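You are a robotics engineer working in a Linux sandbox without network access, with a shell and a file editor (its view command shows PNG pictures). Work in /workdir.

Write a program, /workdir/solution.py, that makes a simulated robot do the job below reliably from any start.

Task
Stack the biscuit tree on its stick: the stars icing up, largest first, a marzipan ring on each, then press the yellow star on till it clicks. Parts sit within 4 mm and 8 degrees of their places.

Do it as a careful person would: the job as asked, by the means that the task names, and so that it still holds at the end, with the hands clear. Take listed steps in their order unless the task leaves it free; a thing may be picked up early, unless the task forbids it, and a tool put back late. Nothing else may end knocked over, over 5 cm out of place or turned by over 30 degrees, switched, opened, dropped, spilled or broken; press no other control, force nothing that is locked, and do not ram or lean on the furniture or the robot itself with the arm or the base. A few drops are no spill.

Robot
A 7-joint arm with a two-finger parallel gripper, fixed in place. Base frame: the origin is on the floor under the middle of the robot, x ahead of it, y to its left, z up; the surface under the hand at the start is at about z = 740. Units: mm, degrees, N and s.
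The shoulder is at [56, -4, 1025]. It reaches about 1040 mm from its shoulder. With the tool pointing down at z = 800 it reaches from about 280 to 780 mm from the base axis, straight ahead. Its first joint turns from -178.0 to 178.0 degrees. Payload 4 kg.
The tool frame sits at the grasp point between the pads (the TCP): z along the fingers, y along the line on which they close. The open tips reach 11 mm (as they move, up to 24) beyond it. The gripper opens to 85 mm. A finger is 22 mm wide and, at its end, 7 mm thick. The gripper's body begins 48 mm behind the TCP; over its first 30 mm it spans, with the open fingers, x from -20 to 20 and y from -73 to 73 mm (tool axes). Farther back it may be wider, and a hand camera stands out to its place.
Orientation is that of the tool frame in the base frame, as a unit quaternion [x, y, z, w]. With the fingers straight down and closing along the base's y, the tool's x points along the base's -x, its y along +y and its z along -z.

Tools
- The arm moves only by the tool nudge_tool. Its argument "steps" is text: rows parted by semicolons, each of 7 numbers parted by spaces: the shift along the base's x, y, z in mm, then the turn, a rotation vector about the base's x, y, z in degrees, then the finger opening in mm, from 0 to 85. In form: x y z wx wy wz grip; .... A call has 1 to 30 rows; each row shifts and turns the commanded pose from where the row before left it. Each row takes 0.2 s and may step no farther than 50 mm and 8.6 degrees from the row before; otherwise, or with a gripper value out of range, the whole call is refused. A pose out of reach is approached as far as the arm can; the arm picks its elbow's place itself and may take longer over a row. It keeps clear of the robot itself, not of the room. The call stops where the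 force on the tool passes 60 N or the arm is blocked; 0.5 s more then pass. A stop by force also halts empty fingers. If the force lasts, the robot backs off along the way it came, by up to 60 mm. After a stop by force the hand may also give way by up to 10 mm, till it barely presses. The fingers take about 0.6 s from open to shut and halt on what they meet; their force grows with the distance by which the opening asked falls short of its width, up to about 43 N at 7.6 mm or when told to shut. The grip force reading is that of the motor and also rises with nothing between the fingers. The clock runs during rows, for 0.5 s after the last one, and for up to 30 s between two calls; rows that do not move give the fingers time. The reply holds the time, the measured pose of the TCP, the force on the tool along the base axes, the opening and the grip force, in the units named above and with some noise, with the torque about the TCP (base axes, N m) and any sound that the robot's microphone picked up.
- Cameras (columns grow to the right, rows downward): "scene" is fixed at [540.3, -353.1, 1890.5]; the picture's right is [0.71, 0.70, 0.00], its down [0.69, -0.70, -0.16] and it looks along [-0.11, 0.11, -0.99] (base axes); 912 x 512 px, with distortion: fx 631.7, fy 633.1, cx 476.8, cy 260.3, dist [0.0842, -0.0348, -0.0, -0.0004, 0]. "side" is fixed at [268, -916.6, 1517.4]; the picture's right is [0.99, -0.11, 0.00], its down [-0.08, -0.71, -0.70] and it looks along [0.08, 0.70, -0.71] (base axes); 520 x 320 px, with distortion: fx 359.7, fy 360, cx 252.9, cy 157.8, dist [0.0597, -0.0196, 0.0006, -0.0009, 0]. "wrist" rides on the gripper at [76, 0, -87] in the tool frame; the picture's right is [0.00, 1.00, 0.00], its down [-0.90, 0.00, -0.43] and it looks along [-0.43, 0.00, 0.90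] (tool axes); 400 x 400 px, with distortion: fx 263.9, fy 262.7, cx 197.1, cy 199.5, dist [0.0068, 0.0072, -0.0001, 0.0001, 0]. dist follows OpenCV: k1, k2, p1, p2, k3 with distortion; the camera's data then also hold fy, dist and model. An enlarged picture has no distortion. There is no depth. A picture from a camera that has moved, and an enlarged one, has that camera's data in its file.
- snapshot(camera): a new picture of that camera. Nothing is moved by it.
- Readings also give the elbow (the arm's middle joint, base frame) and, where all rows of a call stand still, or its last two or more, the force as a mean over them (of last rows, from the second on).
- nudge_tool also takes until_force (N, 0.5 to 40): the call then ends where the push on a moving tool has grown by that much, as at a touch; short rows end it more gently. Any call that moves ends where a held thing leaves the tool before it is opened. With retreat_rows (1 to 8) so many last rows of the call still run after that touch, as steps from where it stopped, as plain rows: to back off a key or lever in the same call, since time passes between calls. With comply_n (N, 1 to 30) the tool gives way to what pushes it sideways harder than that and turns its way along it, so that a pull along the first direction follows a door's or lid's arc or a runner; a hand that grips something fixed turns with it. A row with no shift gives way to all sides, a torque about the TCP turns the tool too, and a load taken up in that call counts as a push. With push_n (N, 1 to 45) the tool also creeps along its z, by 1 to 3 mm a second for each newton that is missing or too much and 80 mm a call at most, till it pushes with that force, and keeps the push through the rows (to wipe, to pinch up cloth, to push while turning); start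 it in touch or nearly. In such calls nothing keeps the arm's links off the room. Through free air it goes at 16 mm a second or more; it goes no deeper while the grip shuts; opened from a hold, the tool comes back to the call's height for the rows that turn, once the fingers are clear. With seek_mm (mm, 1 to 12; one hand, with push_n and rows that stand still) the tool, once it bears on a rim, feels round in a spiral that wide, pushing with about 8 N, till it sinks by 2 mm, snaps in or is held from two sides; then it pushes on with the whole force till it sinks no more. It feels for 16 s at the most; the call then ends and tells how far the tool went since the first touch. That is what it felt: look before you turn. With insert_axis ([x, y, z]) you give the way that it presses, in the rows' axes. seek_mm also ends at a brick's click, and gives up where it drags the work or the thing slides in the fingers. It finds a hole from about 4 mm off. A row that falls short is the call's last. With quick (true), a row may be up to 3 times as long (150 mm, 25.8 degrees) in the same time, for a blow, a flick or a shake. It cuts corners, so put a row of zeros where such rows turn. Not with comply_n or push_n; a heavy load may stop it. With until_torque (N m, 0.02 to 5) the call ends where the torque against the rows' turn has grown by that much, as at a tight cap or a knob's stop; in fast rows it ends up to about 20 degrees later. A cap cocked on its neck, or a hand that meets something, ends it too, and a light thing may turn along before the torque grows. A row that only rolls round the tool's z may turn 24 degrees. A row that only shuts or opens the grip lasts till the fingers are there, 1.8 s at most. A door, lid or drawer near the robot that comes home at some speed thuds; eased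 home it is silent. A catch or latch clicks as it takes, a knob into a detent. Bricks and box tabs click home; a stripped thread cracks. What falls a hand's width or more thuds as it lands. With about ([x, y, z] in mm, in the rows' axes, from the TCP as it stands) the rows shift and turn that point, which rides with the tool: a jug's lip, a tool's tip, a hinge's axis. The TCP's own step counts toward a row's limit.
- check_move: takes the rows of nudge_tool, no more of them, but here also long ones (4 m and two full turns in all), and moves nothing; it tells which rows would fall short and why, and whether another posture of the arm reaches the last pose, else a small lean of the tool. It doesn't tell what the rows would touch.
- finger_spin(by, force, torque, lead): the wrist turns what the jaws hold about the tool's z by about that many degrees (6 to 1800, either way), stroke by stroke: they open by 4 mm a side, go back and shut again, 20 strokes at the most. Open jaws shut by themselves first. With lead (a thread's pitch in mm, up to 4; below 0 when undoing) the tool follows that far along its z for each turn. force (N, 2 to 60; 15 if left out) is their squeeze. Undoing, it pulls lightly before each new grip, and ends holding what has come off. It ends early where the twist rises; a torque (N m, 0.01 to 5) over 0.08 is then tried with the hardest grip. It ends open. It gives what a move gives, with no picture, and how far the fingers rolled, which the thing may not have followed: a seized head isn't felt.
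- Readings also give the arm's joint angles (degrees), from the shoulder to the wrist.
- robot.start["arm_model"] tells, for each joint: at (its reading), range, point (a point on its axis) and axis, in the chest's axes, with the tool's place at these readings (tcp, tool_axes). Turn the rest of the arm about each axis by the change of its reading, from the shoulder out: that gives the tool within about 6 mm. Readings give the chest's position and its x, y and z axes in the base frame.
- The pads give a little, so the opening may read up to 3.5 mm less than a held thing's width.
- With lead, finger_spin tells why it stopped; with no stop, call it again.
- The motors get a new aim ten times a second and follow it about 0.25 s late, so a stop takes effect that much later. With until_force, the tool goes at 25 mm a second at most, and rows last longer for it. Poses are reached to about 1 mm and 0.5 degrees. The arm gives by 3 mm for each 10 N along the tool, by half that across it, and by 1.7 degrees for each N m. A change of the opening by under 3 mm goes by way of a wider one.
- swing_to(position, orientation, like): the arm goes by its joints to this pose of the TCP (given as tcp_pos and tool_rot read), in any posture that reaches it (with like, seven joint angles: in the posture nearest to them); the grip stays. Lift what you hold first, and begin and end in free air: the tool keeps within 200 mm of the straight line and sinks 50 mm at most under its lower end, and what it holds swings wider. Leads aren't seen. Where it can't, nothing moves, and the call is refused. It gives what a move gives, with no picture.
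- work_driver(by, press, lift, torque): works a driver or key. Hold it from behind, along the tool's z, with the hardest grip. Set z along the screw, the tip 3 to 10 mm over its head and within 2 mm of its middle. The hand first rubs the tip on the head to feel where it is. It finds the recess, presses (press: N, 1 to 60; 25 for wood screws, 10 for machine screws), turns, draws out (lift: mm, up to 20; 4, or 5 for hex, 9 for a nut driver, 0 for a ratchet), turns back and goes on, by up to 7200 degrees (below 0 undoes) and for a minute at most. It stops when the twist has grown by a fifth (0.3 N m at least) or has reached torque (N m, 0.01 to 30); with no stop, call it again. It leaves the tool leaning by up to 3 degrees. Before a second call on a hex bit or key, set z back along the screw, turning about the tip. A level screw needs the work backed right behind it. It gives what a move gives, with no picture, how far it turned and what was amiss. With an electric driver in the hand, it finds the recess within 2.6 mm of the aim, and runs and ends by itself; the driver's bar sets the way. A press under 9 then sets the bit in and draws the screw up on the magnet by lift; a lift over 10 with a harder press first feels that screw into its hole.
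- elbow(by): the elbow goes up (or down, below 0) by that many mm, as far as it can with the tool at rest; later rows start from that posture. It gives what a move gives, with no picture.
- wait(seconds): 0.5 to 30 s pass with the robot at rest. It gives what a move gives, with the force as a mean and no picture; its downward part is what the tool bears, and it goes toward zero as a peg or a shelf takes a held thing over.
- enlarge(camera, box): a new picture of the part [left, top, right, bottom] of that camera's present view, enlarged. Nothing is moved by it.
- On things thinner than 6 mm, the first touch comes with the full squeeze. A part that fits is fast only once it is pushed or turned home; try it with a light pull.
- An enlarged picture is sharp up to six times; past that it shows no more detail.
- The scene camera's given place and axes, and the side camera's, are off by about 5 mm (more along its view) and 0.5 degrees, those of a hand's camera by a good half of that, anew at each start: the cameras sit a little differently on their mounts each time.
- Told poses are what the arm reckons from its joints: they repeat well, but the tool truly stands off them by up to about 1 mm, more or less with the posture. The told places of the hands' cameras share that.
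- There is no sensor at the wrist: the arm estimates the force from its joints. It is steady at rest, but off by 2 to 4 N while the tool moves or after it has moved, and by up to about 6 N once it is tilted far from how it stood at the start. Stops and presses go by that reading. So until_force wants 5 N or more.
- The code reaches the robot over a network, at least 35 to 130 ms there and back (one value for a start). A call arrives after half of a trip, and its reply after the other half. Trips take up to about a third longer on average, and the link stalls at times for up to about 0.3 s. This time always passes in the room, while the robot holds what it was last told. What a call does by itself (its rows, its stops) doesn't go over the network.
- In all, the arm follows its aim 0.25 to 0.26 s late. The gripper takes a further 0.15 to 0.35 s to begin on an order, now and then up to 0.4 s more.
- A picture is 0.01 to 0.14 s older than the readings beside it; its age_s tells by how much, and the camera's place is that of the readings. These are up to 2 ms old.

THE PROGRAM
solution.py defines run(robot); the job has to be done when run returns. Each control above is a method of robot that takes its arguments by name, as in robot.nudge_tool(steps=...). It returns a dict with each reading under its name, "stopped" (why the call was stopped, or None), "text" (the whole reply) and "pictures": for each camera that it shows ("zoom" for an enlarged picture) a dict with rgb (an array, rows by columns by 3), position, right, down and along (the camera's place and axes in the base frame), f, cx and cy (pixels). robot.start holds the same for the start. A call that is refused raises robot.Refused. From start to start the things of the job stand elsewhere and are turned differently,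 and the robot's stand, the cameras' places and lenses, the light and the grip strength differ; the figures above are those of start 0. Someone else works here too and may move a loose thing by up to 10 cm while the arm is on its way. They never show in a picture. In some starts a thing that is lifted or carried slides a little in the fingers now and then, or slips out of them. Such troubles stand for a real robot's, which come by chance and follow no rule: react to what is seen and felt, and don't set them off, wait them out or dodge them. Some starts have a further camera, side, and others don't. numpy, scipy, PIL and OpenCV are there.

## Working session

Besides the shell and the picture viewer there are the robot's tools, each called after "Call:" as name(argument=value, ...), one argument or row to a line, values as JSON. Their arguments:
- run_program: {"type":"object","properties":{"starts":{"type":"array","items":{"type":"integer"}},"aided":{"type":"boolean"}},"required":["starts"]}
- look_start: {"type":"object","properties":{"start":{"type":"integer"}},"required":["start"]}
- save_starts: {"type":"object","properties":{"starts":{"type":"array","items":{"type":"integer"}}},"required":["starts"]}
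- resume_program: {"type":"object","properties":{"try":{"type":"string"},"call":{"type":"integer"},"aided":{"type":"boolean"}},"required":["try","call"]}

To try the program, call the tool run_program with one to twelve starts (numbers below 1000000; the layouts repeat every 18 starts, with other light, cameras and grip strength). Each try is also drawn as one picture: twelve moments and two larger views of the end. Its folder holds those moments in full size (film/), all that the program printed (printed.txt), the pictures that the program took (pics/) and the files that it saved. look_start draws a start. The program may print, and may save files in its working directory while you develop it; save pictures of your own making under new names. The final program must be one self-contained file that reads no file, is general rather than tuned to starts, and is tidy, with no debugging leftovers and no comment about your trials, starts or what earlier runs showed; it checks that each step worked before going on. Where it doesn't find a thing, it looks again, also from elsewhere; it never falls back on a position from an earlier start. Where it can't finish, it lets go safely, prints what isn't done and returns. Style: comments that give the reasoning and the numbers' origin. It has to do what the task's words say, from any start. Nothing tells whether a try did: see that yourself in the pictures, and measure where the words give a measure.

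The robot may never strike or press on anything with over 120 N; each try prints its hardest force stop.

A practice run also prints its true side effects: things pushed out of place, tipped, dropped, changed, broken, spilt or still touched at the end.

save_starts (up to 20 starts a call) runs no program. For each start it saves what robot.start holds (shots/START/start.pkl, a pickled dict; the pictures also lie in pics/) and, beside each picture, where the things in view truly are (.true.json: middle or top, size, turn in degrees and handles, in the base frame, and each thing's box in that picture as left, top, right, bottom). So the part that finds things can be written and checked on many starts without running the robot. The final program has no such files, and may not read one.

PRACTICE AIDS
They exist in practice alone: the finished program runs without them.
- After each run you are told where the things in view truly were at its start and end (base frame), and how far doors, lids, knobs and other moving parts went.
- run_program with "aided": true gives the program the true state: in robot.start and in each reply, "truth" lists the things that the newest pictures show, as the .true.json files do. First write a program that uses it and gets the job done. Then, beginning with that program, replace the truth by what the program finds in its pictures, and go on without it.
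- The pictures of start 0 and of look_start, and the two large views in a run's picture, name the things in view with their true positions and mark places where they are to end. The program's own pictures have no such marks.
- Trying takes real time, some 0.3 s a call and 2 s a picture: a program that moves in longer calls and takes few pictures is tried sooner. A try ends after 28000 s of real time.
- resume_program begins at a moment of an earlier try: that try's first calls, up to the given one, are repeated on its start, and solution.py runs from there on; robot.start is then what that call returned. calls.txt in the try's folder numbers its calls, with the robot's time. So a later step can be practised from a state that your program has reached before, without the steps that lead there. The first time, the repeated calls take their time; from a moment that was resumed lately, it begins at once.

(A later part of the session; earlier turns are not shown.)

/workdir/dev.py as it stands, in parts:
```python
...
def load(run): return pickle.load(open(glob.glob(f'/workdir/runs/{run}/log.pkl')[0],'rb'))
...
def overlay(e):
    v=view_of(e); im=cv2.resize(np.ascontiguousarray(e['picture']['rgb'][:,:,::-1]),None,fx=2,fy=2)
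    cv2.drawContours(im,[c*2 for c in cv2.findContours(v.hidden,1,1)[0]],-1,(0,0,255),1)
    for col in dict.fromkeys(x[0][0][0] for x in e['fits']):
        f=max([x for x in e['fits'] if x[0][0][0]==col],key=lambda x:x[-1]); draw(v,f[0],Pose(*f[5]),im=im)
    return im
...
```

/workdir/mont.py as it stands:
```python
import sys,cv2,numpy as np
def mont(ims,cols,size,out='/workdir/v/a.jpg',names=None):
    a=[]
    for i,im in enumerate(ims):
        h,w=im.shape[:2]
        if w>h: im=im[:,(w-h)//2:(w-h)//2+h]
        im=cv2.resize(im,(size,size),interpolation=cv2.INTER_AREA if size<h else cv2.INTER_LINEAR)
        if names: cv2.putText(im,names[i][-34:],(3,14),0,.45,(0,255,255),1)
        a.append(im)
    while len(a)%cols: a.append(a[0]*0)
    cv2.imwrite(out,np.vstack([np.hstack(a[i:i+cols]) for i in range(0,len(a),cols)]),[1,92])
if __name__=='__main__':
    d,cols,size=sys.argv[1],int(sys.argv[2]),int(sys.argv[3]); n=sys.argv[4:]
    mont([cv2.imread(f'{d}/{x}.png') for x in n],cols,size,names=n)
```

Call:
run_program(
  starts=[1,3,4,5,6,7],
  aided=true,
)

```text
start 1: the program ran to its end; ended at 931 s after 575 calls; force stops 0; side effects: tree ring4 broken; picture: runs/014_start1/film.png
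truly, at the start (base frame, mm): tree stand middle [593.0, -301.0, 834.0], turned 47.0 degrees; star biscuit middle [776.0, -356.0, 745.0], turned 24.0 degrees; marzipan ring middle [722.0, 33.0, 746.0], turned 5.0 degrees; star biscuit middle [307.0, -520.0, 745.0], turned -49.0 degrees; marzipan ring middle [714.0, -231.0, 764.0], turned -81.0 degrees; star biscuit middle [573.0, -486.0, 760.0], turned -111.0 degrees; marzipan ring middle [478.0, -259.0, 746.0], turned 175.0 degrees; star biscuit middle [841.0, -113.0, 763.0], turned 140.0 degrees; marzipan ring middle [520.0, -218.0, 746.0], turned -92.0 degrees; star biscuit middle [364.0, -320.0, 763.0], turned 134.0 degrees; marzipan ring middle [259.0, -441.0, 746.0], turned 72.0 degrees; star biscuit middle [824.0, 28.0, 745.0], turned 2.0 degrees; marzipan ring middle [418.0, -171.0, 746.0], turned -101.0 degrees; star biscuit middle [863.0, -222.0, 745.0], turned 155.0 degrees; marzipan ring middle [392.0, -581.0, 746.0], turned -68.0 degrees; sugar star middle [433.0, -226.0, 763.0], turned 45.0 degrees
truly, at the end (base frame, mm): tree stand middle [593.0, -301.0, 834.0], turned 47.0 degrees; star biscuit middle [593.0, -301.0, 765.0], turned -1.0 degrees; marzipan ring middle [722.0, 33.0, 746.0], turned 5.0 degrees; star biscuit middle [594.0, -300.0, 787.0], turned -46.0 degrees; marzipan ring middle [453.0, -403.0, 764.0], turned -98.0 degrees; star biscuit middle [573.0, -486.0, 760.0], turned -111.0 degrees; marzipan ring middle [372.0, -422.0, 764.0], turned 105.0 degrees; star biscuit middle [841.0, -113.0, 763.0], turned 140.0 degrees; marzipan ring middle [694.0, -98.0, 764.0], turned -81.0 degrees; star biscuit middle [364.0, -320.0, 763.0], turned 134.0 degrees; marzipan ring middle [517.0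, -198.0, 746.0], turned 52.0 degrees; star biscuit middle [824.0, 28.0, 745.0], turned 2.0 degrees; marzipan ring middle [457.0, -497.0, 764.0], turned -121.0 degrees; star biscuit middle [863.0, -222.0, 745.0], turned 155.0 degrees; marzipan ring middle [592.0, -300.0, 776.0], turned -64.0 degrees; sugar star middle [433.0, -226.0, 763.0], turned 45.0 degrees
ring 1: it is held so that it can't go down the stick
ring 1: it is held so that it can't go down the stick
ring 1: it is held so that it can't go down the stick
ring 1: the fingers didn't close on it properly
ring 1: it is held so that it can't go down the stick
ring 1: it is held so that it can't go down the stick
ring 1: it is held so that it can't go down the stick
ring 1: it is held so that it can't go down the stick
laying it down: a move was cut short (stopped in row 1: the held thing left the tool; the commanded pose is now the measured one)
ring 2: it is held so that it can't go down the stick
ring 2: it is held so that it can't go down the stick
ring 2: it is held so that it can't go down the stick
ring 2: it doesn't lie still
ring 2: it is held so that it can't go down the stick
ring 2: it is held so that it can't go down the stick
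ring 2: it is held so that it can't go down the stick
ring 2: it is held so that it can't go down the stick
ring 2: it is held so that it can't go down the stick
ring 2: it is held so that it can't go down the stick
ring 2: the fingers didn't close on it properly
ring 2: it is held so that it can't go down the stick
Not on the tree: ring 2, the 88 mm star, ring 3, the 78 mm star, ring 4, the 68 mm star, ring 5, the 58 mm star, ring 6, the 48 mm star, ring 7, the yellow star. Stopped because every try failed.
stacked 3 real 688 cpu 61

start 3: the program ran to its end; ended at 1049 s after 737 calls; force stops 0; side effects: none; picture: runs/014_start3/film.png
truly, at the start (base frame, mm): tree stand middle [625.0, -100.0, 834.0], turned -126.0 degrees; star biscuit middle [779.0, -10.0, 763.0], turned -134.0 degrees; marzipan ring middle [647.0, 197.0, 746.0], turned -90.0 degrees; star biscuit middle [512.0, 7.0, 745.0], turned 142.0 degrees; marzipan ring middle [466.0, -88.0, 746.0], turned 140.0 degrees; star biscuit middle [473.0, -296.0, 763.0], turned 144.0 degrees; marzipan ring middle [730.0, 204.0, 764.0], turned -55.0 degrees; star biscuit middle [846.0, 174.0, 755.0], turned -48.0 degrees; marzipan ring middle [672.0, -224.0, 746.0], turned 103.0 degrees; star biscuit middle [302.0, -338.0, 763.0], turned -148.0 degrees; marzipan ring middle [242.0, -182.0, 746.0], turned -38.0 degrees; star biscuit middle [684.0, 98.0, 763.0], turned -145.0 degrees; marzipan ring middle [345.0, -252.0, 764.0], turned 73.0 degrees; star biscuit middle [868.0, -103.0, 745.0], turned 77.0 degrees; marzipan ring middle [426.0, -377.0, 764.0], turned 36.0 degrees; sugar star middle [608.0, -342.0, 763.0], turned -146.0 degrees
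truly, at the end (base frame, mm): tree stand middle [624.0, -102.0, 834.0], turned -126.0 degrees; star biscuit middle [625.0, -102.0, 765.0], turned -166.0 degrees; marzipan ring middle [624.0, -102.0, 776.0], turned -143.0 degrees; star biscuit middle [624.0, -102.0, 787.0], turned 103.0 degrees; marzipan ring middle [625.0, -101.0, 841.0], turned 147.0 degrees; star biscuit middle [624.0, -102.0, 809.0], turned 152.0 degrees; marzipan ring middle [624.0, -101.0, 885.0], turned -126.0 degrees; star biscuit middle [624.0, -102.0, 830.0], turned -29.0 degrees; marzipan ring middle [624.0, -102.0, 798.0], turned 96.0 degrees; star biscuit middle [624.0, -102.0, 852.0], turned -150.0 degrees; marzipan ring middle [624.0, -102.0, 907.0], turned -44.0 degrees; star biscuit middle [624.0, -101.0, 874.0], turned -165.0 degrees; marzipan ring middle [624.0, -102.0, 863.0], turned 82.0 degrees; star biscuit middle [624.0, -101.0, 896.0], turned 90.0 degrees; marzipan ring middle [624.0, -102.0, 819.0], turned 24.0 degrees; sugar star middle [624.0, -102.0, 939.0], turned -135.0 degrees
ring 1: it is held so that it can't go down the stick
ring 1: it is held so that it can't go down the stick
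ring 1: it is held so that it can't go down the stick
ring 1: it is held so that it can't go down the stick
ring 1: it is held so that it can't go down the stick
ring 1: it is held so that it can't go down the stick
ring 1: it slipped out of the fingers
ring 2: it is no longer where it was
ring 2: it is held so that it can't go down the stick
ring 4: it slipped out of the fingers
ring 5: it is held so that it can't go down the stick
ring 5: it slipped out of the fingers
ring 7: it slipped out of the fingers
The tree is stacked, and the yellow star has clicked on.
stacked 15 real 926 cpu 80

start 4: the program ran to its end; ended at 565 s after 339 calls; force stops 0; side effects: none; picture: runs/014_start4/film.png
truly, at the start (base frame, mm): tree stand middle [541.0, -293.0, 834.0], turned -136.0 degrees; star biscuit middle [732.0, -258.0, 760.0], turned -57.0 degrees; marzipan ring middle [704.0, 66.0, 746.0], turned 162.0 degrees; star biscuit middle [473.0, -149.0, 745.0], turned -135.0 degrees; marzipan ring middle [809.0, -52.0, 746.0], turned 11.0 degrees; star biscuit middle [338.0, -307.0, 758.0], turned 83.0 degrees; marzipan ring middle [791.0, -124.0, 764.0], turned 34.0 degrees; star biscuit middle [645.0, -33.0, 763.0], turned -43.0 degrees; marzipan ring middle [584.0, -191.0, 746.0], turned -129.0 degrees; star biscuit middle [315.0, -654.0, 754.0], turned 18.0 degrees; marzipan ring middle [147.0, -358.0, 746.0], turned 74.0 degrees; star biscuit middle [667.0, -364.0, 745.0], turned -86.0 degrees; marzipan ring middle [398.0, -391.0, 764.0], turned -140.0 degrees; star biscuit middle [608.0, 58.0, 757.0], turned 146.0 degrees; marzipan ring middle [170.0, -433.0, 746.0], turned 68.0 degrees; sugar star middle [582.0, -402.0, 763.0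], turned 55.0 degrees
truly, at the end (base frame, mm): tree stand middle [541.0, -293.0, 834.0], turned -136.0 degrees; star biscuit middle [541.0, -294.0, 765.0], turned -120.0 degrees; marzipan ring middle [602.0, -110.0, 764.0], turned 132.0 degrees; star biscuit middle [473.0, -149.0, 745.0], turned -135.0 degrees; marzipan ring middle [423.0, -531.0, 764.0], turned -62.0 degrees; star biscuit middle [338.0, -307.0, 758.0], turned 83.0 degrees; marzipan ring middle [342.0, -490.0, 764.0], turned -55.0 degrees; star biscuit middle [645.0, -33.0, 763.0], turned -43.0 degrees; marzipan ring middle [401.0, -451.0, 764.0], turned -131.0 degrees; star biscuit middle [314.0, -655.0, 754.0], turned 18.0 degrees; marzipan ring middle [262.0, -473.0, 764.0], turned 87.0 degrees; star biscuit middle [667.0, -364.0, 745.0], turned -86.0 degrees; marzipan ring middle [681.0, -154.0, 764.0], turned -60.0 degrees; star biscuit middle [607.0, 59.0, 757.0], turned 147.0 degrees; marzipan ring middle [342.0, -412.0, 764.0], turned 138.0 degrees; sugar star middle [582.0, -402.0, 763.0], turned 55.0 degrees
ring 1: it is held so that it can't go down the stick
ring 1: it is held so that it can't go down the stick
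ring 1: a move was cut short (stopped in row 10: the held thing left the tool; the commanded pose is now the measured one)
ring 1: it is held so that it can't go down the stick
ring 1: it is held so that it can't go down the stick
ring 1: it is no longer where it was
ring 1: it is held so that it can't go down the stick
ring 1: it is held so that it can't go down the stick
ring 1: it is held so that it can't go down the stick
ring 1: it is held so that it can't go down the stick
ring 1: it is held so that it can't go down the stick
Not on the tree: ring 1, the 98 mm star, ring 2, the 88 mm star, ring 3, the 78 mm star, ring 4, the 68 mm star, ring 5, the 58 mm star, ring 6, the 48 mm star, ring 7, the yellow star. Stopped because every try failed.
stacked 1 real 424 cpu 39

start 5: the program ran to its end; ended at 1271 s after 852 calls; force stops 0; side effects: tree star6 broken; picture: runs/014_start5/film.png
truly, at the start (base frame, mm): tree stand middle [635.0, -173.0, 834.0], turned -135.0 degrees; star biscuit middle [921.0, -72.0, 759.0], turned 41.0 degrees; marzipan ring middle [554.0, 45.0, 746.0], turned 97.0 degrees; star biscuit middle [295.0, -383.0, 745.0], turned -42.0 degrees; marzipan ring middle [698.0, 160.0, 746.0], turned 178.0 degrees; star biscuit middle [606.0, -412.0, 763.0], turned -32.0 degrees; marzipan ring middle [755.0, 176.0, 764.0], turned 21.0 degrees; star biscuit middle [873.0, 138.0, 745.0], turned 153.0 degrees; marzipan ring middle [544.0, -97.0, 746.0], turned -63.0 degrees; star biscuit middle [513.0, -522.0, 755.0], turned -112.0 degrees; marzipan ring middle [706.0, -311.0, 746.0], turned 130.0 degrees; star biscuit middle [798.0, 77.0, 763.0], turned 69.0 degrees; marzipan ring middle [408.0, -293.0, 764.0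], turned -33.0 degrees; star biscuit middle [592.0, 3.0, 754.0], turned -45.0 degrees; marzipan ring middle [451.0, -313.0, 764.0], turned 9.0 degrees; sugar star middle [292.0, -230.0, 763.0], turned -106.0 degrees
truly, at the end (base frame, mm): tree stand middle [634.0, -173.0, 834.0], turned -135.0 degrees; star biscuit middle [635.0, -173.0, 765.0], turned 74.0 degrees; marzipan ring middle [635.0, -173.0, 819.0], turned 10.0 degrees; star biscuit middle [635.0, -172.0, 787.0], turned -33.0 degrees; marzipan ring middle [515.0, -392.0, 764.0], turned 98.0 degrees; star biscuit middle [635.0, -173.0, 809.0], turned 1.0 degrees; marzipan ring middle [635.0, -173.0, 776.0], turned -15.0 degrees; star biscuit middle [634.0, -172.0, 830.0], turned 145.0 degrees; marzipan ring middle [635.0, -172.0, 863.0], turned -59.0 degrees; star biscuit middle [635.0, -172.0, 852.0], turned -124.0 degrees; marzipan ring middle [635.0, -172.0, 841.0], turned 108.0 degrees; star biscuit middle [634.0, -173.0, 874.0], turned 73.0 degrees; marzipan ring middle [634.0, -172.0, 885.0], turned 16.0 degrees; star biscuit middle [4529.0, 16617.0, -59995.0], turned 1.0 degrees; marzipan ring middle [635.0, -173.0, 798.0], turned 86.0 degrees; sugar star middle [292.0, -230.0, 763.0], turned -106.0 degrees
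ring 1: it is held so that it can't go down the stick
ring 1: it slipped out of the fingers
ring 2: it slipped out of the fingers
ring 3: it is held so that it can't go down the stick
ring 3: it is held so that it can't go down the stick
ring 3: it is held so that it can't go down the stick
ring 3: it is held so that it can't go down the stick
ring 3: it slipped out of the fingers
ring 4: it is no longer where it was
ring 4: it is held so that it can't go down the stick
ring 4: it is held so that it can't go down the stick
ring 4: it is held so that it can't go down the stick
ring 4: it slipped out of the fingers
the 68 mm star: it is held so that it can't go down the stick
the 68 mm star: it is held so that it can't go down the stick
the 68 mm star: it is held so that it can't go down the stick
the 68 mm star: it is held so that it can't go down the stick
the 68 mm star: it is held so that it can't go down the stick
the 68 mm star: a move was cut short (stopped in row 7: the held thing left the tool; the commanded pose is now the measured one)
the 68 mm star: it is held so that it can't go down the stick
ring 5: it slipped out of the fingers
ring 6: it slipped out of the fingers
Not on the tree: the 48 mm star, ring 7, the yellow star. Stopped because it is nowhere to be seen.
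stacked 12 real 1061 cpu 107

start 6: the program ran to its end; ended at 487 s after 313 calls; force stops 0; side effects: none; picture: runs/014_start6/film.png
truly, at the start (base frame, mm): tree stand middle [612.0, -216.0, 834.0], turned -135.0 degrees; star biscuit middle [763.0, -115.0, 763.0], turned -135.0 degrees; marzipan ring middle [945.0, -34.0, 746.0], turned -91.0 degrees; star biscuit middle [323.0, -385.0, 763.0], turned -144.0 degrees; marzipan ring middle [723.0, -243.0, 746.0], turned -67.0 degrees; star biscuit middle [554.0, -493.0, 755.0], turned -69.0 degrees; marzipan ring middle [692.0, -45.0, 764.0], turned -34.0 degrees; star biscuit middle [726.0, 118.0, 763.0], turned 113.0 degrees; marzipan ring middle [534.0, -134.0, 746.0], turned 161.0 degrees; star biscuit middle [405.0, -554.0, 761.0], turned 58.0 degrees; marzipan ring middle [474.0, -149.0, 746.0], turned 36.0 degrees; star biscuit middle [568.0, -72.0, 745.0], turned 161.0 degrees; marzipan ring middle [368.0, -137.0, 746.0], turned 56.0 degrees; star biscuit middle [843.0, -197.0, 745.0], turned -86.0 degrees; marzipan ring middle [394.0, -290.0, 764.0], turned 117.0 degrees; sugar star middle [685.0, -151.0, 763.0], turned -39.0 degrees
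truly, at the end (base frame, mm): tree stand middle [612.0, -216.0, 834.0], turned -135.0 degrees; star biscuit middle [612.0, -217.0, 765.0], turned -165.0 degrees; marzipan ring middle [945.0, -34.0, 746.0], turned -91.0 degrees; star biscuit middle [611.0, -216.0, 799.0], turned -151.0 degrees; marzipan ring middle [454.0, -393.0, 764.0], turned -108.0 degrees; star biscuit middle [554.0, -493.0, 755.0], turned -69.0 degrees; marzipan ring middle [731.0, -33.0, 764.0], turned -39.0 degrees; star biscuit middle [726.0, 118.0, 763.0], turned 113.0 degrees; marzipan ring middle [496.0, -152.0, 746.0], turned 131.0 degrees; star biscuit middle [405.0, -554.0, 761.0], turned 58.0 degrees; marzipan ring middle [415.0, -459.0, 764.0], turned 17.0 degrees; star biscuit middle [568.0, -72.0, 745.0], turned 161.0 degrees; marzipan ring middle [611.0, -216.0, 776.0], turned -156.0 degrees; star biscuit middle [843.0, -197.0, 745.0], turned -86.0 degrees; marzipan ring middle [611.0, -216.0, 788.0], turned 120.0 degrees; sugar star middle [685.0, -151.0, 763.0], turned -39.0 degrees
ring 1: it is held so that it can't go down the stick
ring 1: it slipped out of the fingers
ring 1: it is held so that it can't go down the stick
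ring 1: it is held so that it can't go down the stick
ring 1: it is held so that it can't go down the stick
ring 1: it slipped out of the fingers
Not on the tree: the 98 mm star, ring 2, the 88 mm star, ring 3, the 78 mm star, ring 4, the 68 mm star, ring 5, the 58 mm star, ring 6, the 48 mm star, ring 7, the yellow star. Stopped because it is nowhere to be seen.
stacked 2 real 379 cpu 47

start 7: the program ran to its end; ended at 644 s after 387 calls; force stops 0; side effects: none; picture: runs/014_start7/film.png
truly, at the start (base frame, mm): tree stand middle [562.0, -200.0, 834.0], turned -146.0 degrees; star biscuit middle [818.0, -99.0, 758.0], turned -87.0 degrees; marzipan ring middle [455.0, -148.0, 746.0], turned -150.0 degrees; star biscuit middle [361.0, -329.0, 763.0], turned 138.0 degrees; marzipan ring middle [452.0, -21.0, 746.0], turned 77.0 degrees; star biscuit middle [519.0, -417.0, 757.0], turned -120.0 degrees; marzipan ring middle [528.0, -71.0, 746.0], turned 122.0 degrees; star biscuit middle [736.0, 110.0, 761.0], turned -44.0 degrees; marzipan ring middle [373.0, -503.0, 764.0], turned 4.0 degrees; star biscuit middle [232.0, -448.0, 745.0], turned -16.0 degrees; marzipan ring middle [366.0, -176.0, 751.0], turned 133.0 degrees; star biscuit middle [679.0, 192.0, 745.0], turned -32.0 degrees; marzipan ring middle [436.0, -279.0, 764.0], turned -158.0 degrees; star biscuit middle [721.0, -252.0, 745.0], turned -156.0 degrees; marzipan ring middle [394.0, -142.0, 746.0], turned 41.0 degrees; sugar star middle [174.0, -290.0, 763.0], turned 63.0 degrees
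truly, at the end (base frame, mm): tree stand middle [579.0, -249.0, 834.0], turned -146.0 degrees; star biscuit middle [579.0, -249.0, 765.0], turned -59.0 degrees; marzipan ring middle [497.0, -308.0, 746.0], turned -68.0 degrees; star biscuit middle [579.0, -249.0, 799.0], turned 136.0 degrees; marzipan ring middle [600.0, 9.0, 764.0], turned 54.0 degrees; star biscuit middle [519.0, -417.0, 757.0], turned -120.0 degrees; marzipan ring middle [580.0, -249.0, 776.0], turned 109.0 degrees; star biscuit middle [736.0, 110.0, 761.0], turned -44.0 degrees; marzipan ring middle [561.0, -130.0, 746.0], turned 60.0 degrees; star biscuit middle [232.0, -448.0, 745.0], turned -16.0 degrees; marzipan ring middle [580.0, -249.0, 788.0], turned 38.0 degrees; star biscuit middle [679.0, 192.0, 745.0], turned -32.0 degrees; marzipan ring middle [679.0, -12.0, 764.0], turned -140.0 degrees; star biscuit middle [721.0, -252.0, 745.0], turned -156.0 degrees; marzipan ring middle [501.0, -110.0, 746.0], turned 74.0 degrees; sugar star middle [174.0, -290.0, 763.0], turned 63.0 degrees
ring 1: it is held so that it can't go down the stick
ring 1: it is held so that it can't go down the stick
laying it down: a move was cut short (stopped in row 4: the held thing left the tool; the commanded pose is now the measured one)
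ring 1: it slipped out of the fingers
ring 1: a move was cut short (stopped in row 2: the held thing left the tool; the commanded pose is now the measured one)
ring 1: it is held so that it can't go down the stick
ring 1: it is held so that it can't go down the stick
ring 1: it slipped out of the fingers
the 98 mm star: a move was cut short (stopped in row 7: the held thing left the tool; the commanded pose is now the measured one)
Not on the tree: the 98 mm star, ring 2, the 88 mm star, ring 3, the 78 mm star, ring 4, the 68 mm star, ring 5, the 58 mm star, ring 6, the 48 mm star, ring 7, the yellow star. Stopped because it is nowhere to be seen.
stacked 2 real 504 cpu 62
```

```bash
cd /workdir && sed -n '/plan ring/,$p' runs/014_start3/dev.txt | grep -E 'plan|sight|MISHAP|F \[.* g 2[0-4]\.' | head -34 | sed -E 's/cream //; s/\[[ 0-9-]{20,}\]//; s/^ *[0-9]+ #[0-9]+ +//' | cut -c1-110; python3 - <<'E'
from dev import *
L=load('014_start3'); s=[e for e in L if e['name'].endswith('sight_1')][:12]
for e in s: e['hidden']=e['hidden']*0
mont([overlay(e) for e in s],6,260,names=[e['name'] for e in s])
E
```

```text
plan ring 24.0 cost 0.6 lean 38 width 24 q[-37.  58.   0.  81. -57.  45. -64.]
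. nudge [665.4, -227.3, 767.3] F [0.8, -0.8, -1.2] g 22.8 1.2  
. nudge [665.3, -227.3, 767.3] F [0.5, -0.6, -1.3] g 22.4 3.9  
. nudge [665.5, -226.7, 812.5] F [0.6, -0.1, 0.1] g 22.4 3.3  
. nudge [621.4, -105.0, 968.5] F [1.5, -0.8, -0.3] g 22.4 3.1  
sight 36_sight_1 n1 m0.98 p[624.4 -98.9 946.9] d[ 1.1  1.4 -0.6] tilt1.5 ERR[-0.6  0.1 -0.1] t0
over_tip 36_sight_1 n1 m0.98 p[624.4 -98.9 946.9] d[ 1.1  1.4 -0.6] tilt1.5 ERR[-0.6  0.1 -0.1] t0 wood n2 m0.
. nudge [621.0, -106.8, 957.6] F [0.8, -0.5, 0.5] g 22.4 3.8  
sight 37_sight_1 n1 m0.99 p[624.3 -99.9 935.2] d[ 0.5  0.9 -0.4] tilt0.2 ERR[ 0.3  1.1 -0.8] t1
. nudge [621.2, -107.4, 950.4] F [2.2, 0.4, 0.6] g 21.9 3.6  
sight 38_sight_1 n1 m0.88 p[624.7 -99.6 928. ] d[ 0.4  0.7 -0.1] tilt4.5 ERR[-0.3  1.4 -1. ] t3
. nudge [621.2, -108.1, 976.6] F [1.9, 0.8, 0.1] g 22.4 3.2  
. nudge [540.2, -206.4, 818.6] F [-0.1, 0.5, -0.5] g 22.4 3.0  
. nudge [540.7, -206.8, 768.5] F [2.2, 2.3, 0.9] g 22.4 3.3  
plan ring 24.0 cost 0.8 lean 38 width 24 q[-35.  53.   0.  96. -35.  60. -29.]
. nudge [465.5, -94.8, 766.5] F [0.2, -0.4, 1.0] g 23.1 4.2  
. nudge [465.1, -95.0, 812.1] F [0.7, 0.3, 0.3] g 23.1 4.5  
. nudge [622.0, -105.8, 968.3] F [2.7, 1.4, -0.7] g 23.1 3.8  
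sight 43_sight_1 n1 m1.00 p[625.1 -99.2 947.4] d[ 1.1  1.4 -0. ] tilt2.2 ERR[ 0.1  0.8 -0.6] t0
over_tip 43_sight_1 n1 m1.00 p[625.1 -99.2 947.4] d[ 1.1  1.4 -0. ] tilt2.2 ERR[ 0.1  0.8 -0.6] t0 wood n2 m0.
. nudge [620.9, -106.4, 956.9] F [2.3, 0.3, 0.4] g 23.1 3.6  
sight 44_sight_1 n1 m1.00 p[624.1 -99.7 935.6] d[ 0.5  0.8 -0.3] tilt0.2 ERR[ 0.1  1.3 -0.4] t2
. nudge [620.9, -106.9, 950.6] F [3.8, 2.5, 2.1] g 23.1 4.1  
sight 45_sight_1 n1 m0.97 p[ 623.9 -100.1  929.1] d[ 0.2  0.4 -0.1] tilt11.5 ERR[-0.1  1.9 -0.9] t10
. nudge [620.7, -107.4, 975.8] F [0.5, 0.8, -1.4] g 23.1 4.5  
. nudge [484.3, -123.9, 819.9] F [1.1, 0.6, 1.0] g 23.1 3.9  
. nudge [484.0, -124.4, 769.4] F [0.7, 0.6, 0.3] g 23.1 4.4  
plan ring 24.0 cost 0.8 lean 38 width 24 q[-64.  49.   0. 100. -32.  62. -26.]
. nudge [341.8, -258.4, 784.6] F [0.8, 1.0, 0.6] g 23.1 3.6  
. nudge [341.5, -258.3, 829.7] F [1.7, -1.0, -0.1] g 23.1 3.7  
. nudge [621.5, -105.1, 967.8] F [1.4, 0.6, 0.4] g 23.1 3.8  
sight 50_sight_1 n1 m0.99 p[624.5 -98.7 946.9] d[1.1 1.4 0.1] tilt1.6 ERR[-0.5  0.3 -0.1] t0
over_tip 50_sight_1 n1 m0.99 p[624.5 -98.7 946.9] d[1.1 1.4 0.1] tilt1.6 ERR[-0.5  0.3 -0.1] t0 wood n2 m0.57 
. nudge [621.4, -105.5, 957.3] F [0.9, 0.4, -0.3] g 23.1 3.3  
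```

View /workdir/v/a.jpg

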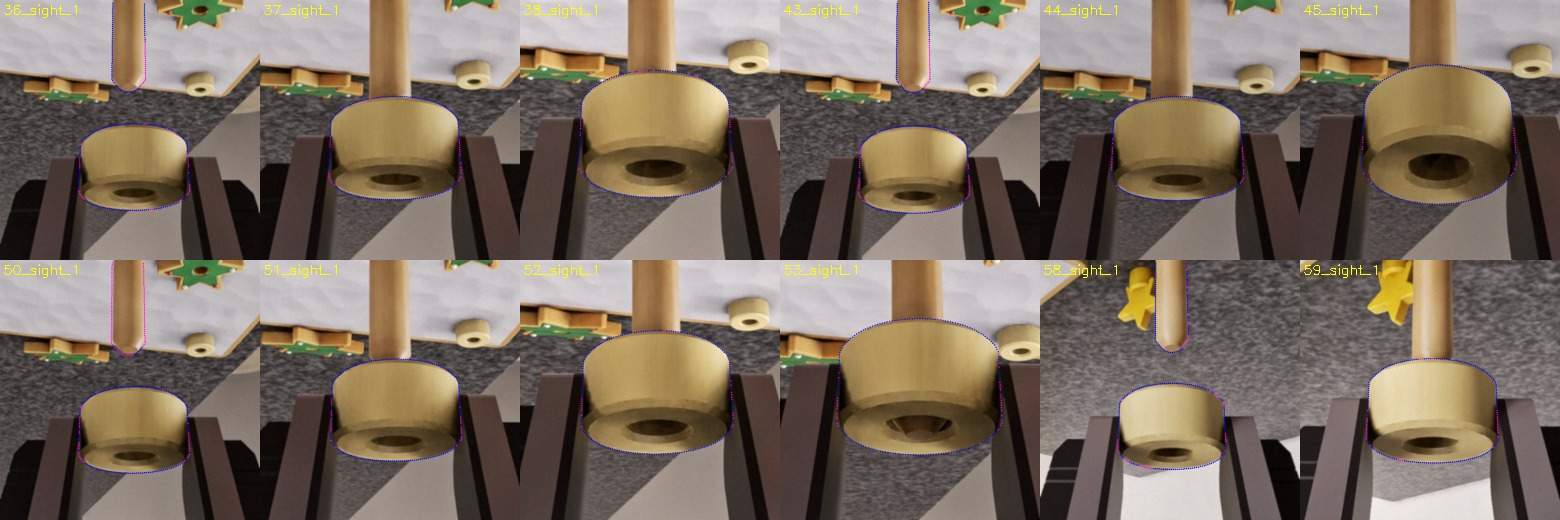

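```bash
cd /workdir && cat > ctx.sh <<'E'
#!/bin/sh
# ctx.sh RUN pattern before after [nth]
n=$(grep -nE "$2" /workdir/runs/$1/dev.txt | sed -n "${5:-1}p" | cut -d: -f1); echo "-- $1 line $n"
sed -n "$((n-$3)),$((n+$4))p" /workdir/runs/$1/dev.txt | sed -E 's/(cream|green|yellow) n/n/; s/\[[ 0-9-]{20,}\]//; s/^ *[0-9]+ (#[0-9]+) +(\. )?/\1 /; s/; the commanded.*//; s/stopped in //; s/  +/ /g; s/\[ /[/g' | cut -c1-${W:-135}
E
chmod +x ctx.sh; ./ctx.sh 014_start5 crash 14 1; ./ctx.sh 014_start5 'plan star 68' 0 0;  ./ctx.sh 014_start5 'MISHAP.*_8( |$)' 3 0; grep -h sees_seated runs/014_start[67]/dev.txt | sed -E 's/^ *[0-9]+ #[0-9]+ sees_seated//; s/  +/ /g' | cut -c1-120; grep -h 'aim_from_above.*green' runs/014_start*/dev.txt | sed -E 's/.*above (\[.*\]) [0-9]+_aim.*(m[01]\...).*(ERR.*) t.*/\1 \2 \3/' | tr '\n' '|'; ./ctx.sh 014_start1 'MISHAP take' 7 0;  ./ctx.sh 014_start1 'MISHAP take' 7 0 2
```

```text
-- 014_start5 line 916
#802 nudge [585.6, -2.5, 772.3] F [-0.6, -0.3, -0.8] g 50.0 0.1 
#803 nudge [585.6, -2.5, 772.4] F [-0.5, -0.4, -1.0] g 48.0 18.7 
#804 nudge [585.7, -2.5, 817.7] F [1.9, 0.9, 0.1] g 48.0 18.7 
#804 take 284_reach_for_12 n2 m0.82 p[590.7 2.1 752.6] d[-0.1 -0.8 -0.8] tilt25.3 ERR[-1.3 0.1 -1.4] t26
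#806 nudge [633.9, -170.1, 975.9] F [1.0, -1.3, -0.3] g 48.0 18.2 
#807 sight 286_sight_12 n1 m0.74 p[633. -172.1 954.6] d[-0.2 -0.8 -1.1] tilt1.0 ERR[-1. -1.1 -1.4] t1
#807 over_tip 286_sight_12 n1 m0.74 p[633. -172.1 954.6] d[-0.2 -0.8 -1.1] tilt1.0 ERR[-1. -1.1 -1.4] t1 wood n2 m0.89 p[633.7 -172.2 9
#808 nudge [634.1, -170.5, 957.3] F [-1.0, -1.9, 1.7] g 48.0 18.3 
#809 sight 287_sight_12 n1 m0.77 p[633. -173. 935.8] d[-0. -0.4 -0.3] tilt0.2 ERR[0. -2. -1.2] t1
#809 aim_from_above [0. 0.] 
#810 nudge [634.8, -169.7, 951.0] F [1.6, -3.2, 1.3] g 48.0 18.8 
#811 sight 288_sight_12 n1 m0.73 p[633.6 -172.1 929.4] d[-0. -0.1 0.1] tilt1.3 ERR[-0.4 -2.1 -1.6] t1
#812 nudge [634.7, -170.7, 942.9] F [1.6, -5.1, 1.8] g 48.0 18.1 
#813 sight 289_sight_12 n1 m0.82 p[633.7 -173.6 921.9] d[-0. -0.7 0.6] tilt13.1 ERR[-0.3 -1.6 -1.1] t13
#814 nudge [634.6, -170.3, 936.3] F [0.5, -0.7, -1.1] g 41.2 0.1 !! heard: crash row 3: the held thing left the tool
#815 nudge [635.0, -169.6, 935.7] F [1.5, -0.4, -1.2] g 52.4 0.0 
-- 014_start5 line 559
#499 plan star 68 cost 0.9 lean 35 width 68 q[-45. 60. 0. 63. 12. 46. 138.]
-- 014_start5 line 719
#631 nudge [771.1, -28.5, 824.9] F [-0.8, -1.8, -1.4] g 68.0 15.3 
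#631 take 219_reach_for_8 n2 m0.85 p[773.1 -31.3 762.3] d[0.7 -1. -0.8] tilt0.2 ERR[0.1 -0.3 -0.7] t0
#633 nudge [730.4, -89.6, 889.8] F [-1.2, -1.2, 2.5] g 62.8 0.0 !! row 7: the held thing left the tool
#633 MISHAP over_tip a move was cut short (row 7: the held thing left the tool
 True 31_sees_seated_0 green n6 m0.94 p[ 612.3 -216. 763.4] d[ 0.5 -0.1 -1.3] tilt0.1 ERR[ 0.3 -1. -1.6] t0
 False 47_sees_seated_1 cream n1 m0.12 p[ 613.1 -220.9 775.1] d[ 0.2 0. -0.7] tilt2.0 ERR[ 79.1 -86.9 29.1] t0
 False 50_sees_seated_1 cream n1 m0.22 p[ 616. -222.8 779.9] d[ 3.2 -1.9 4.2] tilt2.8 ERR[ 82. -88.8 33.9] t0
 True 83_sees_seated_1 cream n1 m0.72 p[ 611. -215.4 775.9] d[-0.7 0.3 0.1] tilt0.9 ERR[-0. 0.6 -0.1] t0
 False 100_sees_seated_2 green n6 m0.14 p[ 613.3 -215.3 786.8] d[1.7 0.3 0. ] tilt2.5 ERR[ 2.3 0.7 -12.2] t0
 False 103_sees_seated_2 green n6 m0.18 p[ 612.7 -217.4 789.7] d[ 0.1 -1.9 2.9] tilt0.6 ERR[ 1.7 -1.4 -9.3] t0
 False 106_sees_seated_2 green n6 m0.17 p[ 613.8 -215.6 788. ] d[ 1.8 -0.1 1.2] tilt2.2 ERR[ 2.8 0.4 -11. ] t0
 True 31_sees_seated_0 green n6 m0.97 p[ 579.5 -247.8 764.7] d[ 0.2 0.1 -0.7] tilt0.3 ERR[ 0.5 1.2 -0.3] t0
 False 48_sees_seated_1 cream n1 m0.10 p[ 576.8 -251.8 777. ] d[-1.5 -0.7 0.7] tilt1.4 ERR[ -3.2 -6.8 -150. ] t45
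 False 51_sees_seated_1 cream n1 m0.00 p[ 576. -250.9 776.4] d[0. 0. 0.] tilt0.0 ERR[ -4. -5.9 -150.6] t45
 False 62_sees_seated_1 cream n1 m0.10 p[ 576.4 -252.9 774.9] d[-2. 1. -1.5] tilt2.4 ERR[79.4 55.1 28.9] t180
 False 65_sees_seated_1 cream n1 m0.00 p[ 571. -255.5 776.4] d[0. 0. 0.] tilt0.0 ERR[74. 52.5 30.4] t180
 True 103_sees_seated_1 cream n1 m0.64 p[ 578.7 -248.7 775.2] d[-0.3 -2.2 -1.1] tilt3.2 ERR[-0.3 1.3 -0.8] t0
 False 111_sees_seated_2 green n6 m0.09 p[ 579.2 -248.8 788.1] d[-0.4 -1.2 0.7] tilt2.1 ERR[ 0.2 0.2 23.1] t0
 False 114_sees_seated_2 green n6 m0.10 p[ 580.2 -246.4 787.3] d[ 0.7 0.4 -0.1] tilt2.1 ERR[ 1.2 2.6 22.3] t0
 False 132_sees_seated_2 green n6 m0.11 p[ 581.1 -247. 788.1] d[ 1.6 -0.2 0.7] tilt2.4 ERR[ 2.1 2. -10.9] t0
 False 135_sees_seated_2 green n6 m0.16 p[ 581.1 -249.4 788.2] d[ 1.2 -1.6 0.8] tilt4.1 ERR[ 2.1 -0.4 -10.8] t0
 False 138_sees_seated_2 green n6 m0.12 p[ 579.5 -247.2 788. ] d[ 0.1 -0.9 0.7] tilt2.3 ERR[ 0.5 1.8 -11. ] t0
[-0.3 -1.5] m0.98 ERR[ 1.  -0.1 -1.4]|[0.4 0.4] m0.96 ERR[ 0.8  0.1 -2.1]|[0.4 0.6] m0.87 ERR[-0.2 -0.2 -1.1]|[-0.3 -0.4] m0.90 ERR[-0.9 -0.1 -0.3]|[-0.4 -1.1] m0.82 ERR[-0.4  1.2 -1.5]|[ 0.8 -1.1] m0.85 ERR[-0.8  2.5 -1.1]|[-0.2 -1.7] m0.94 ERR[-1.7  0.6 -1.7]|[1.6 1.4] m0.90 ERR[-0.1  0.6 -1.3]|[0.6 1. ] m0.89 ERR[-0.6 -0.3 -1.1]|[0.4 0.5] m0.92 ERR[-1.3 -1.4 -1.3]|[1.  1.5] m0.93 ERR[-1.1 -0.6 -1.4]|[ 0.  -0.5] m0.93 ERR[ 0.8 -0.4 -1.1]|[0.6 0.3] m0.86 ERR[ 0.3 -0.5 -1.9]|[0.4 0.3] m0.94 ERR[-0.4  1.5  0.1]|[-0.2 -0.5] m0.90 ERR[-0.2  1.9  0.2]|-- 014_start1 line 164
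#142 reach_for 53_reach_for_1 n2 m0.97 p[418.5 -171. 745.5] d[-0.4 -0.2 -0.1] tilt0.7 ERR[0.5 0. -0.5] t0
#143 nudge [420.4, -165.5, 811.6] F [-0.9, 0.9, -0.2] g 35.5 0.1 
#144 nudge [419.7, -164.8, 766.6] F [-2.1, 0.2, -0.5] g 35.5 0.1 
#145 nudge [419.8, -164.9, 766.6] F [-2.3, 0.0, -0.4] g 26.2 0.0 
#146 nudge [419.8, -164.8, 766.6] F [-2.2, 0.1, -0.4] g 22.4 2.0 
#147 nudge [419.8, -164.7, 766.9] F [-2.3, 0.2, -0.6] g 19.8 25.5 !! row 3: the held thing left the tool
#148 nudge [419.9, -164.7, 766.8] F [-2.1, 0.1, -0.8] g 23.0 0.0 
#148 MISHAP take the fingers didn't close on it properly | 53_reach_for_1 n2 m0.97 p[418.5 -171. 745.5] d[-0.4 -0.2 -0.1] tilt0.7 ERR[0
-- 014_start1 line 633
#540 reach_for 176_reach_for_3 n2 m0.94 p[516.5 -198. 745.5] d[0.2 0.2 -0.2] tilt0.7 ERR[0.5 -0. -0.5] t0
#541 nudge [518.2, -192.3, 811.2] F [-1.0, 0.9, 0.6] g 35.2 0.1 
#542 nudge [518.4, -192.6, 766.7] F [-0.7, -1.0, 0.2] g 35.2 0.1 
#543 nudge [518.4, -192.5, 766.9] F [-0.7, -0.8, 0.0] g 25.9 0.1 
#544 nudge [518.5, -192.4, 767.0] F [-1.3, -1.0, 2.4] g 19.8 22.4 
#545 nudge [518.2, -192.1, 766.3] F [-0.9, -0.5, -0.6] g 33.3 0.1 
#546 nudge [518.3, -192.1, 766.3] F [-1.0, -0.6, -0.3] g 23.0 0.2 
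#546 MISHAP take the fingers didn't close on it properly | 176_reach_for_3 n2 m0.94 p[516.5 -198. 745.5] d[0.2 0.2 -0.2] tilt0.7 ERR[0.
```

```bash
cd /workdir && python3 - <<'E'
import re,glob,numpy as np
for f in sorted(glob.glob('runs/01[14]_*/dev.txt')):
    s=open(f).read(); o=[f[5:-8],re.search(r'tip \[.* ([\d.]+) *\]',s).group(1)]
    for k in (r' sight .*green',r' sight .*cream',r'seated True.*green',r'inspect .*green'):
        z=[float(m.split()[-1]) for m in re.findall(k+r'.*?ERR\[([^\]]*)\] t[0-3]\b',s)]; o.append('%.1f'%np.median(z) if z else '-')
    print(*o)
E
sed -n '559,720p' runs/014_start5/dev.txt | grep -E 'plan| sight' | sed -E 's/^ *[0-9]+ #[0-9]+ //; s/  +/ /g;s/green //' | cut -c1-100 | head -12; grep -n -A9 -m1 'plan ring' runs/011_start1/dev.txt | cut -c1-90 | tail -5; sed -n '543,546p' runs/014_start1/calls.txt
cat > solution.py <<'E'
def run(robot):
    def g(w,n=1):
        r=robot.nudge_tool(steps=';'.join(['0 0 0 0 0 0 %.2f'%w]*n)); t=r['time']-T[0]; T[0]=r['time']; return '%.1fs %.1f/%.1f%s'%(t,r['grip_width'],r['grasp_force'],'!'*bool(r['stopped']))
    T=[robot.start['time']]
    for i in range(7): print(g(26,3),'|',g(21.9),'|',g(21.9))
    for w in (21.6,21.9,22.4,21.9): print(w,g(w),'|',g(w),'|',g(w))
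E
```

```text
011_start1 926.8 -0.9 -1.1 -1.3 -0.8
011_start12 927.6 -0.1 0.0 -0.1 -0.7
011_start2 926.7 -0.8 -1.0 -1.4 -0.4
011_start3 926.9 -0.7 - - -0.1
014_start1 926.6 -1.6 -1.4 -1.6 -1.0
014_start3 926.9 -0.9 -1.1 -1.0 -1.2
014_start4 927. -1.3 -0.8 -1.2 -
014_start5 927.3 -1.1 -0.8 -1.1 -0.6
014_start6 926.8 -1.4 -1.0 -1.6 -2.2
014_start7 927.4 -0.1 -0.3 -0.3 -0.5
plan star 68 cost 0.9 lean 35 width 68 q[-45. 60. 0. 63. 12. 46. 138.]
sight 184_sight_8 n1 m0.70 p[ 632.9 -174.3 961.2] d[ 0.4 -2.1 -0.6] tilt0.3 ERR[-0.1 -1.3 -0.8] t0
sight 185_sight_8 n1 m0.71 p[ 633.2 -173.1 934.7] d[ 0.2 -0.9 -0.3] tilt0.2 ERR[ 0.2 -2.1 -1.3] t0
sight 186_sight_8 n1 m0.77 p[ 633.8 -171.8 928.8] d[-0.1 0.5 0.7] tilt10.2 ERR[-0.2 -1.8 -1.2] t11
plan star 68 cost 0.6 lean 35 width 68 q[16. 58. 0. 75. 48. 49. 70.]
sight 191_sight_8 n1 m0.72 p[ 633.9 -176.5 962.1] d[ 0.8 -3.3 -0.8] tilt0.3 ERR[-0.1 -1.5 -0.9] t0
sight 192_sight_8 n1 m0.74 p[ 633.2 -174.5 935. ] d[ 0.2 -1. -0.3] tilt0.2 ERR[ 0.2 -2.5 -1. ] t0
sight 193_sight_8 n1 m0.70 p[ 633.6 -172.6 929.1] d[0. 0.1 0.3] tilt5.8 ERR[-0.4 -1.6 -0.9] t6
sight 194_sight_8 n3 m0.90 p[ 634.2 -173.6 922.8] d[ 0.2 -0.6 0.7] tilt22.9 ERR[ 0.2 -1.6 -1.2] t23
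plan star 68 cost 0.6 lean 35 width 68 q[19. 62. 0. 66. 40. 62. 64.]
sight 199_sight_8 n1 m0.71 p[ 632.8 -175.4 961.1] d[-0.1 -3. -0.5] tilt0.1 ERR[-0.2 -1.4 -0.9] t0
sight 200_sight_8 n1 m0.74 p[ 632.9 -173.5 934.7] d[-0. -0.5 -0.1] tilt0.2 ERR[-0.1 -1.5 -1.3] t0
50-   96 #50    . nudge [713.3, -224.9, 785.4] F [-1.2, -0.1, -1.9] g 35.2 0.1 [ 0 61  7 6
51-   99 #51    . nudge [713.2, -224.9, 785.4] F [-1.3, -0.2, -2.2] g 26.2 0.0 [ 0 61  7 6
52-  100 #52    . nudge [713.2, -224.9, 785.5] F [-1.4, -0.1, -1.8] g 22.7 1.2 [ 0 61  7 6
53-  102 #53    . nudge [713.2, -224.9, 785.5] F [-1.5, 0.1, -1.9] g 22.4 4.2 [ 0 61  7 68
54-  104 #54    . nudge [713.4, -224.5, 830.7] F [-1.9, -0.2, -1.6] g 22.4 4.5 [-1 57  6 6
543 875.1 s nudge_tool
544 877.0 s nudge_tool
545 878.7 s nudge_tool
546 880.1 s nudge_tool
```

Call:
resume_program(
  try="011_start1",
  call=50,
  aided=true,
)

```text
start 1: the program ran to its end; ended at 134 s after 33 calls; force stops 0; side effects: tree ring1 is still touched; picture: runs/015_start1/film.png
truly, at the start (base frame, mm): tree stand middle [593.0, -301.0, 834.0], turned 47.0 degrees; star biscuit middle [776.0, -356.0, 745.0], turned 24.0 degrees; marzipan ring middle [722.0, 33.0, 746.0], turned 5.0 degrees; star biscuit middle [307.0, -520.0, 745.0], turned -49.0 degrees; marzipan ring middle [714.0, -231.0, 764.0], turned -81.0 degrees; star biscuit middle [573.0, -486.0, 760.0], turned -111.0 degrees; marzipan ring middle [478.0, -259.0, 746.0], turned 175.0 degrees; star biscuit middle [841.0, -113.0, 763.0], turned 140.0 degrees; marzipan ring middle [520.0, -218.0, 746.0], turned -92.0 degrees; star biscuit middle [364.0, -320.0, 763.0], turned 134.0 degrees; marzipan ring middle [259.0, -441.0, 746.0], turned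 72.0 degrees; star biscuit middle [824.0, 28.0, 745.0], turned 2.0 degrees; marzipan ring middle [418.0, -171.0, 746.0], turned -101.0 degrees; star biscuit middle [863.0, -222.0, 745.0], turned 155.0 degrees; marzipan ring middle [392.0, -581.0, 746.0], turned -68.0 degrees; sugar star middle [433.0, -226.0, 763.0], turned 45.0 degrees
truly, at the end (base frame, mm): tree stand middle [593.0, -301.0, 834.0], turned 47.0 degrees; star biscuit middle [594.0, -300.0, 765.0], turned -1.0 degrees; marzipan ring middle [722.0, 33.0, 746.0], turned 5.0 degrees; star biscuit middle [307.0, -520.0, 745.0], turned -49.0 degrees; marzipan ring middle [715.0, -231.0, 764.0], turned -79.0 degrees; star biscuit middle [573.0, -486.0, 760.0], turned -111.0 degrees; marzipan ring middle [478.0, -259.0, 746.0], turned 175.0 degrees; star biscuit middle [841.0, -113.0, 763.0], turned 140.0 degrees; marzipan ring middle [520.0, -218.0, 746.0], turned -92.0 degrees; star biscuit middle [364.0, -320.0, 763.0], turned 134.0 degrees; marzipan ring middle [259.0, -441.0, 746.0], turned 72.0 degrees; star biscuit middle [824.0, 28.0, 745.0], turned 2.0 degrees; marzipan ring middle [418.0, -171.0, 746.0], turned -101.0 degrees; star biscuit middle [863.0, -222.0, 745.0], turned 155.0 degrees; marzipan ring middle [392.0, -581.0, 746.0], turned -68.0 degrees; sugar star middle [433.0, -226.0, 763.0], turned 45.0 degrees
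1.6s 26.2/0.1 | 1.7s 22.7/1.1 | 0.7s 22.7/0.8
1.2s 25.6/0.0 | 1.3s 36.8/0.7 | 1.3s 22.4/2.6
1.2s 26.2/0.1 | 1.0s 22.7/1.1 | 0.8s 22.7/1.1
1.2s 25.6/0.1 | 1.3s 31.4/2.5 | 0.8s 22.7/1.8
1.1s 25.6/0.1 | 1.4s 37.1/0.0 | 0.8s 22.7/1.4
1.2s 26.2/0.0 | 1.9s 22.7/1.6 | 0.8s 22.7/1.9
1.2s 26.2/0.1 | 1.8s 22.4/1.8 | 0.8s 22.4/1.7
21.6 0.8s 22.4/2.0 | 0.8s 22.4/1.7 | 0.8s 22.4/1.8
21.9 0.8s 22.4/1.6 | 0.8s 22.4/1.8 | 0.8s 22.4/1.6
22.4 0.8s 22.4/1.6 | 0.7s 22.4/1.6 | 0.8s 22.4/1.7
21.9 0.8s 22.4/1.6 | 0.8s 22.4/1.4 | 0.8s 22.4/1.7
```

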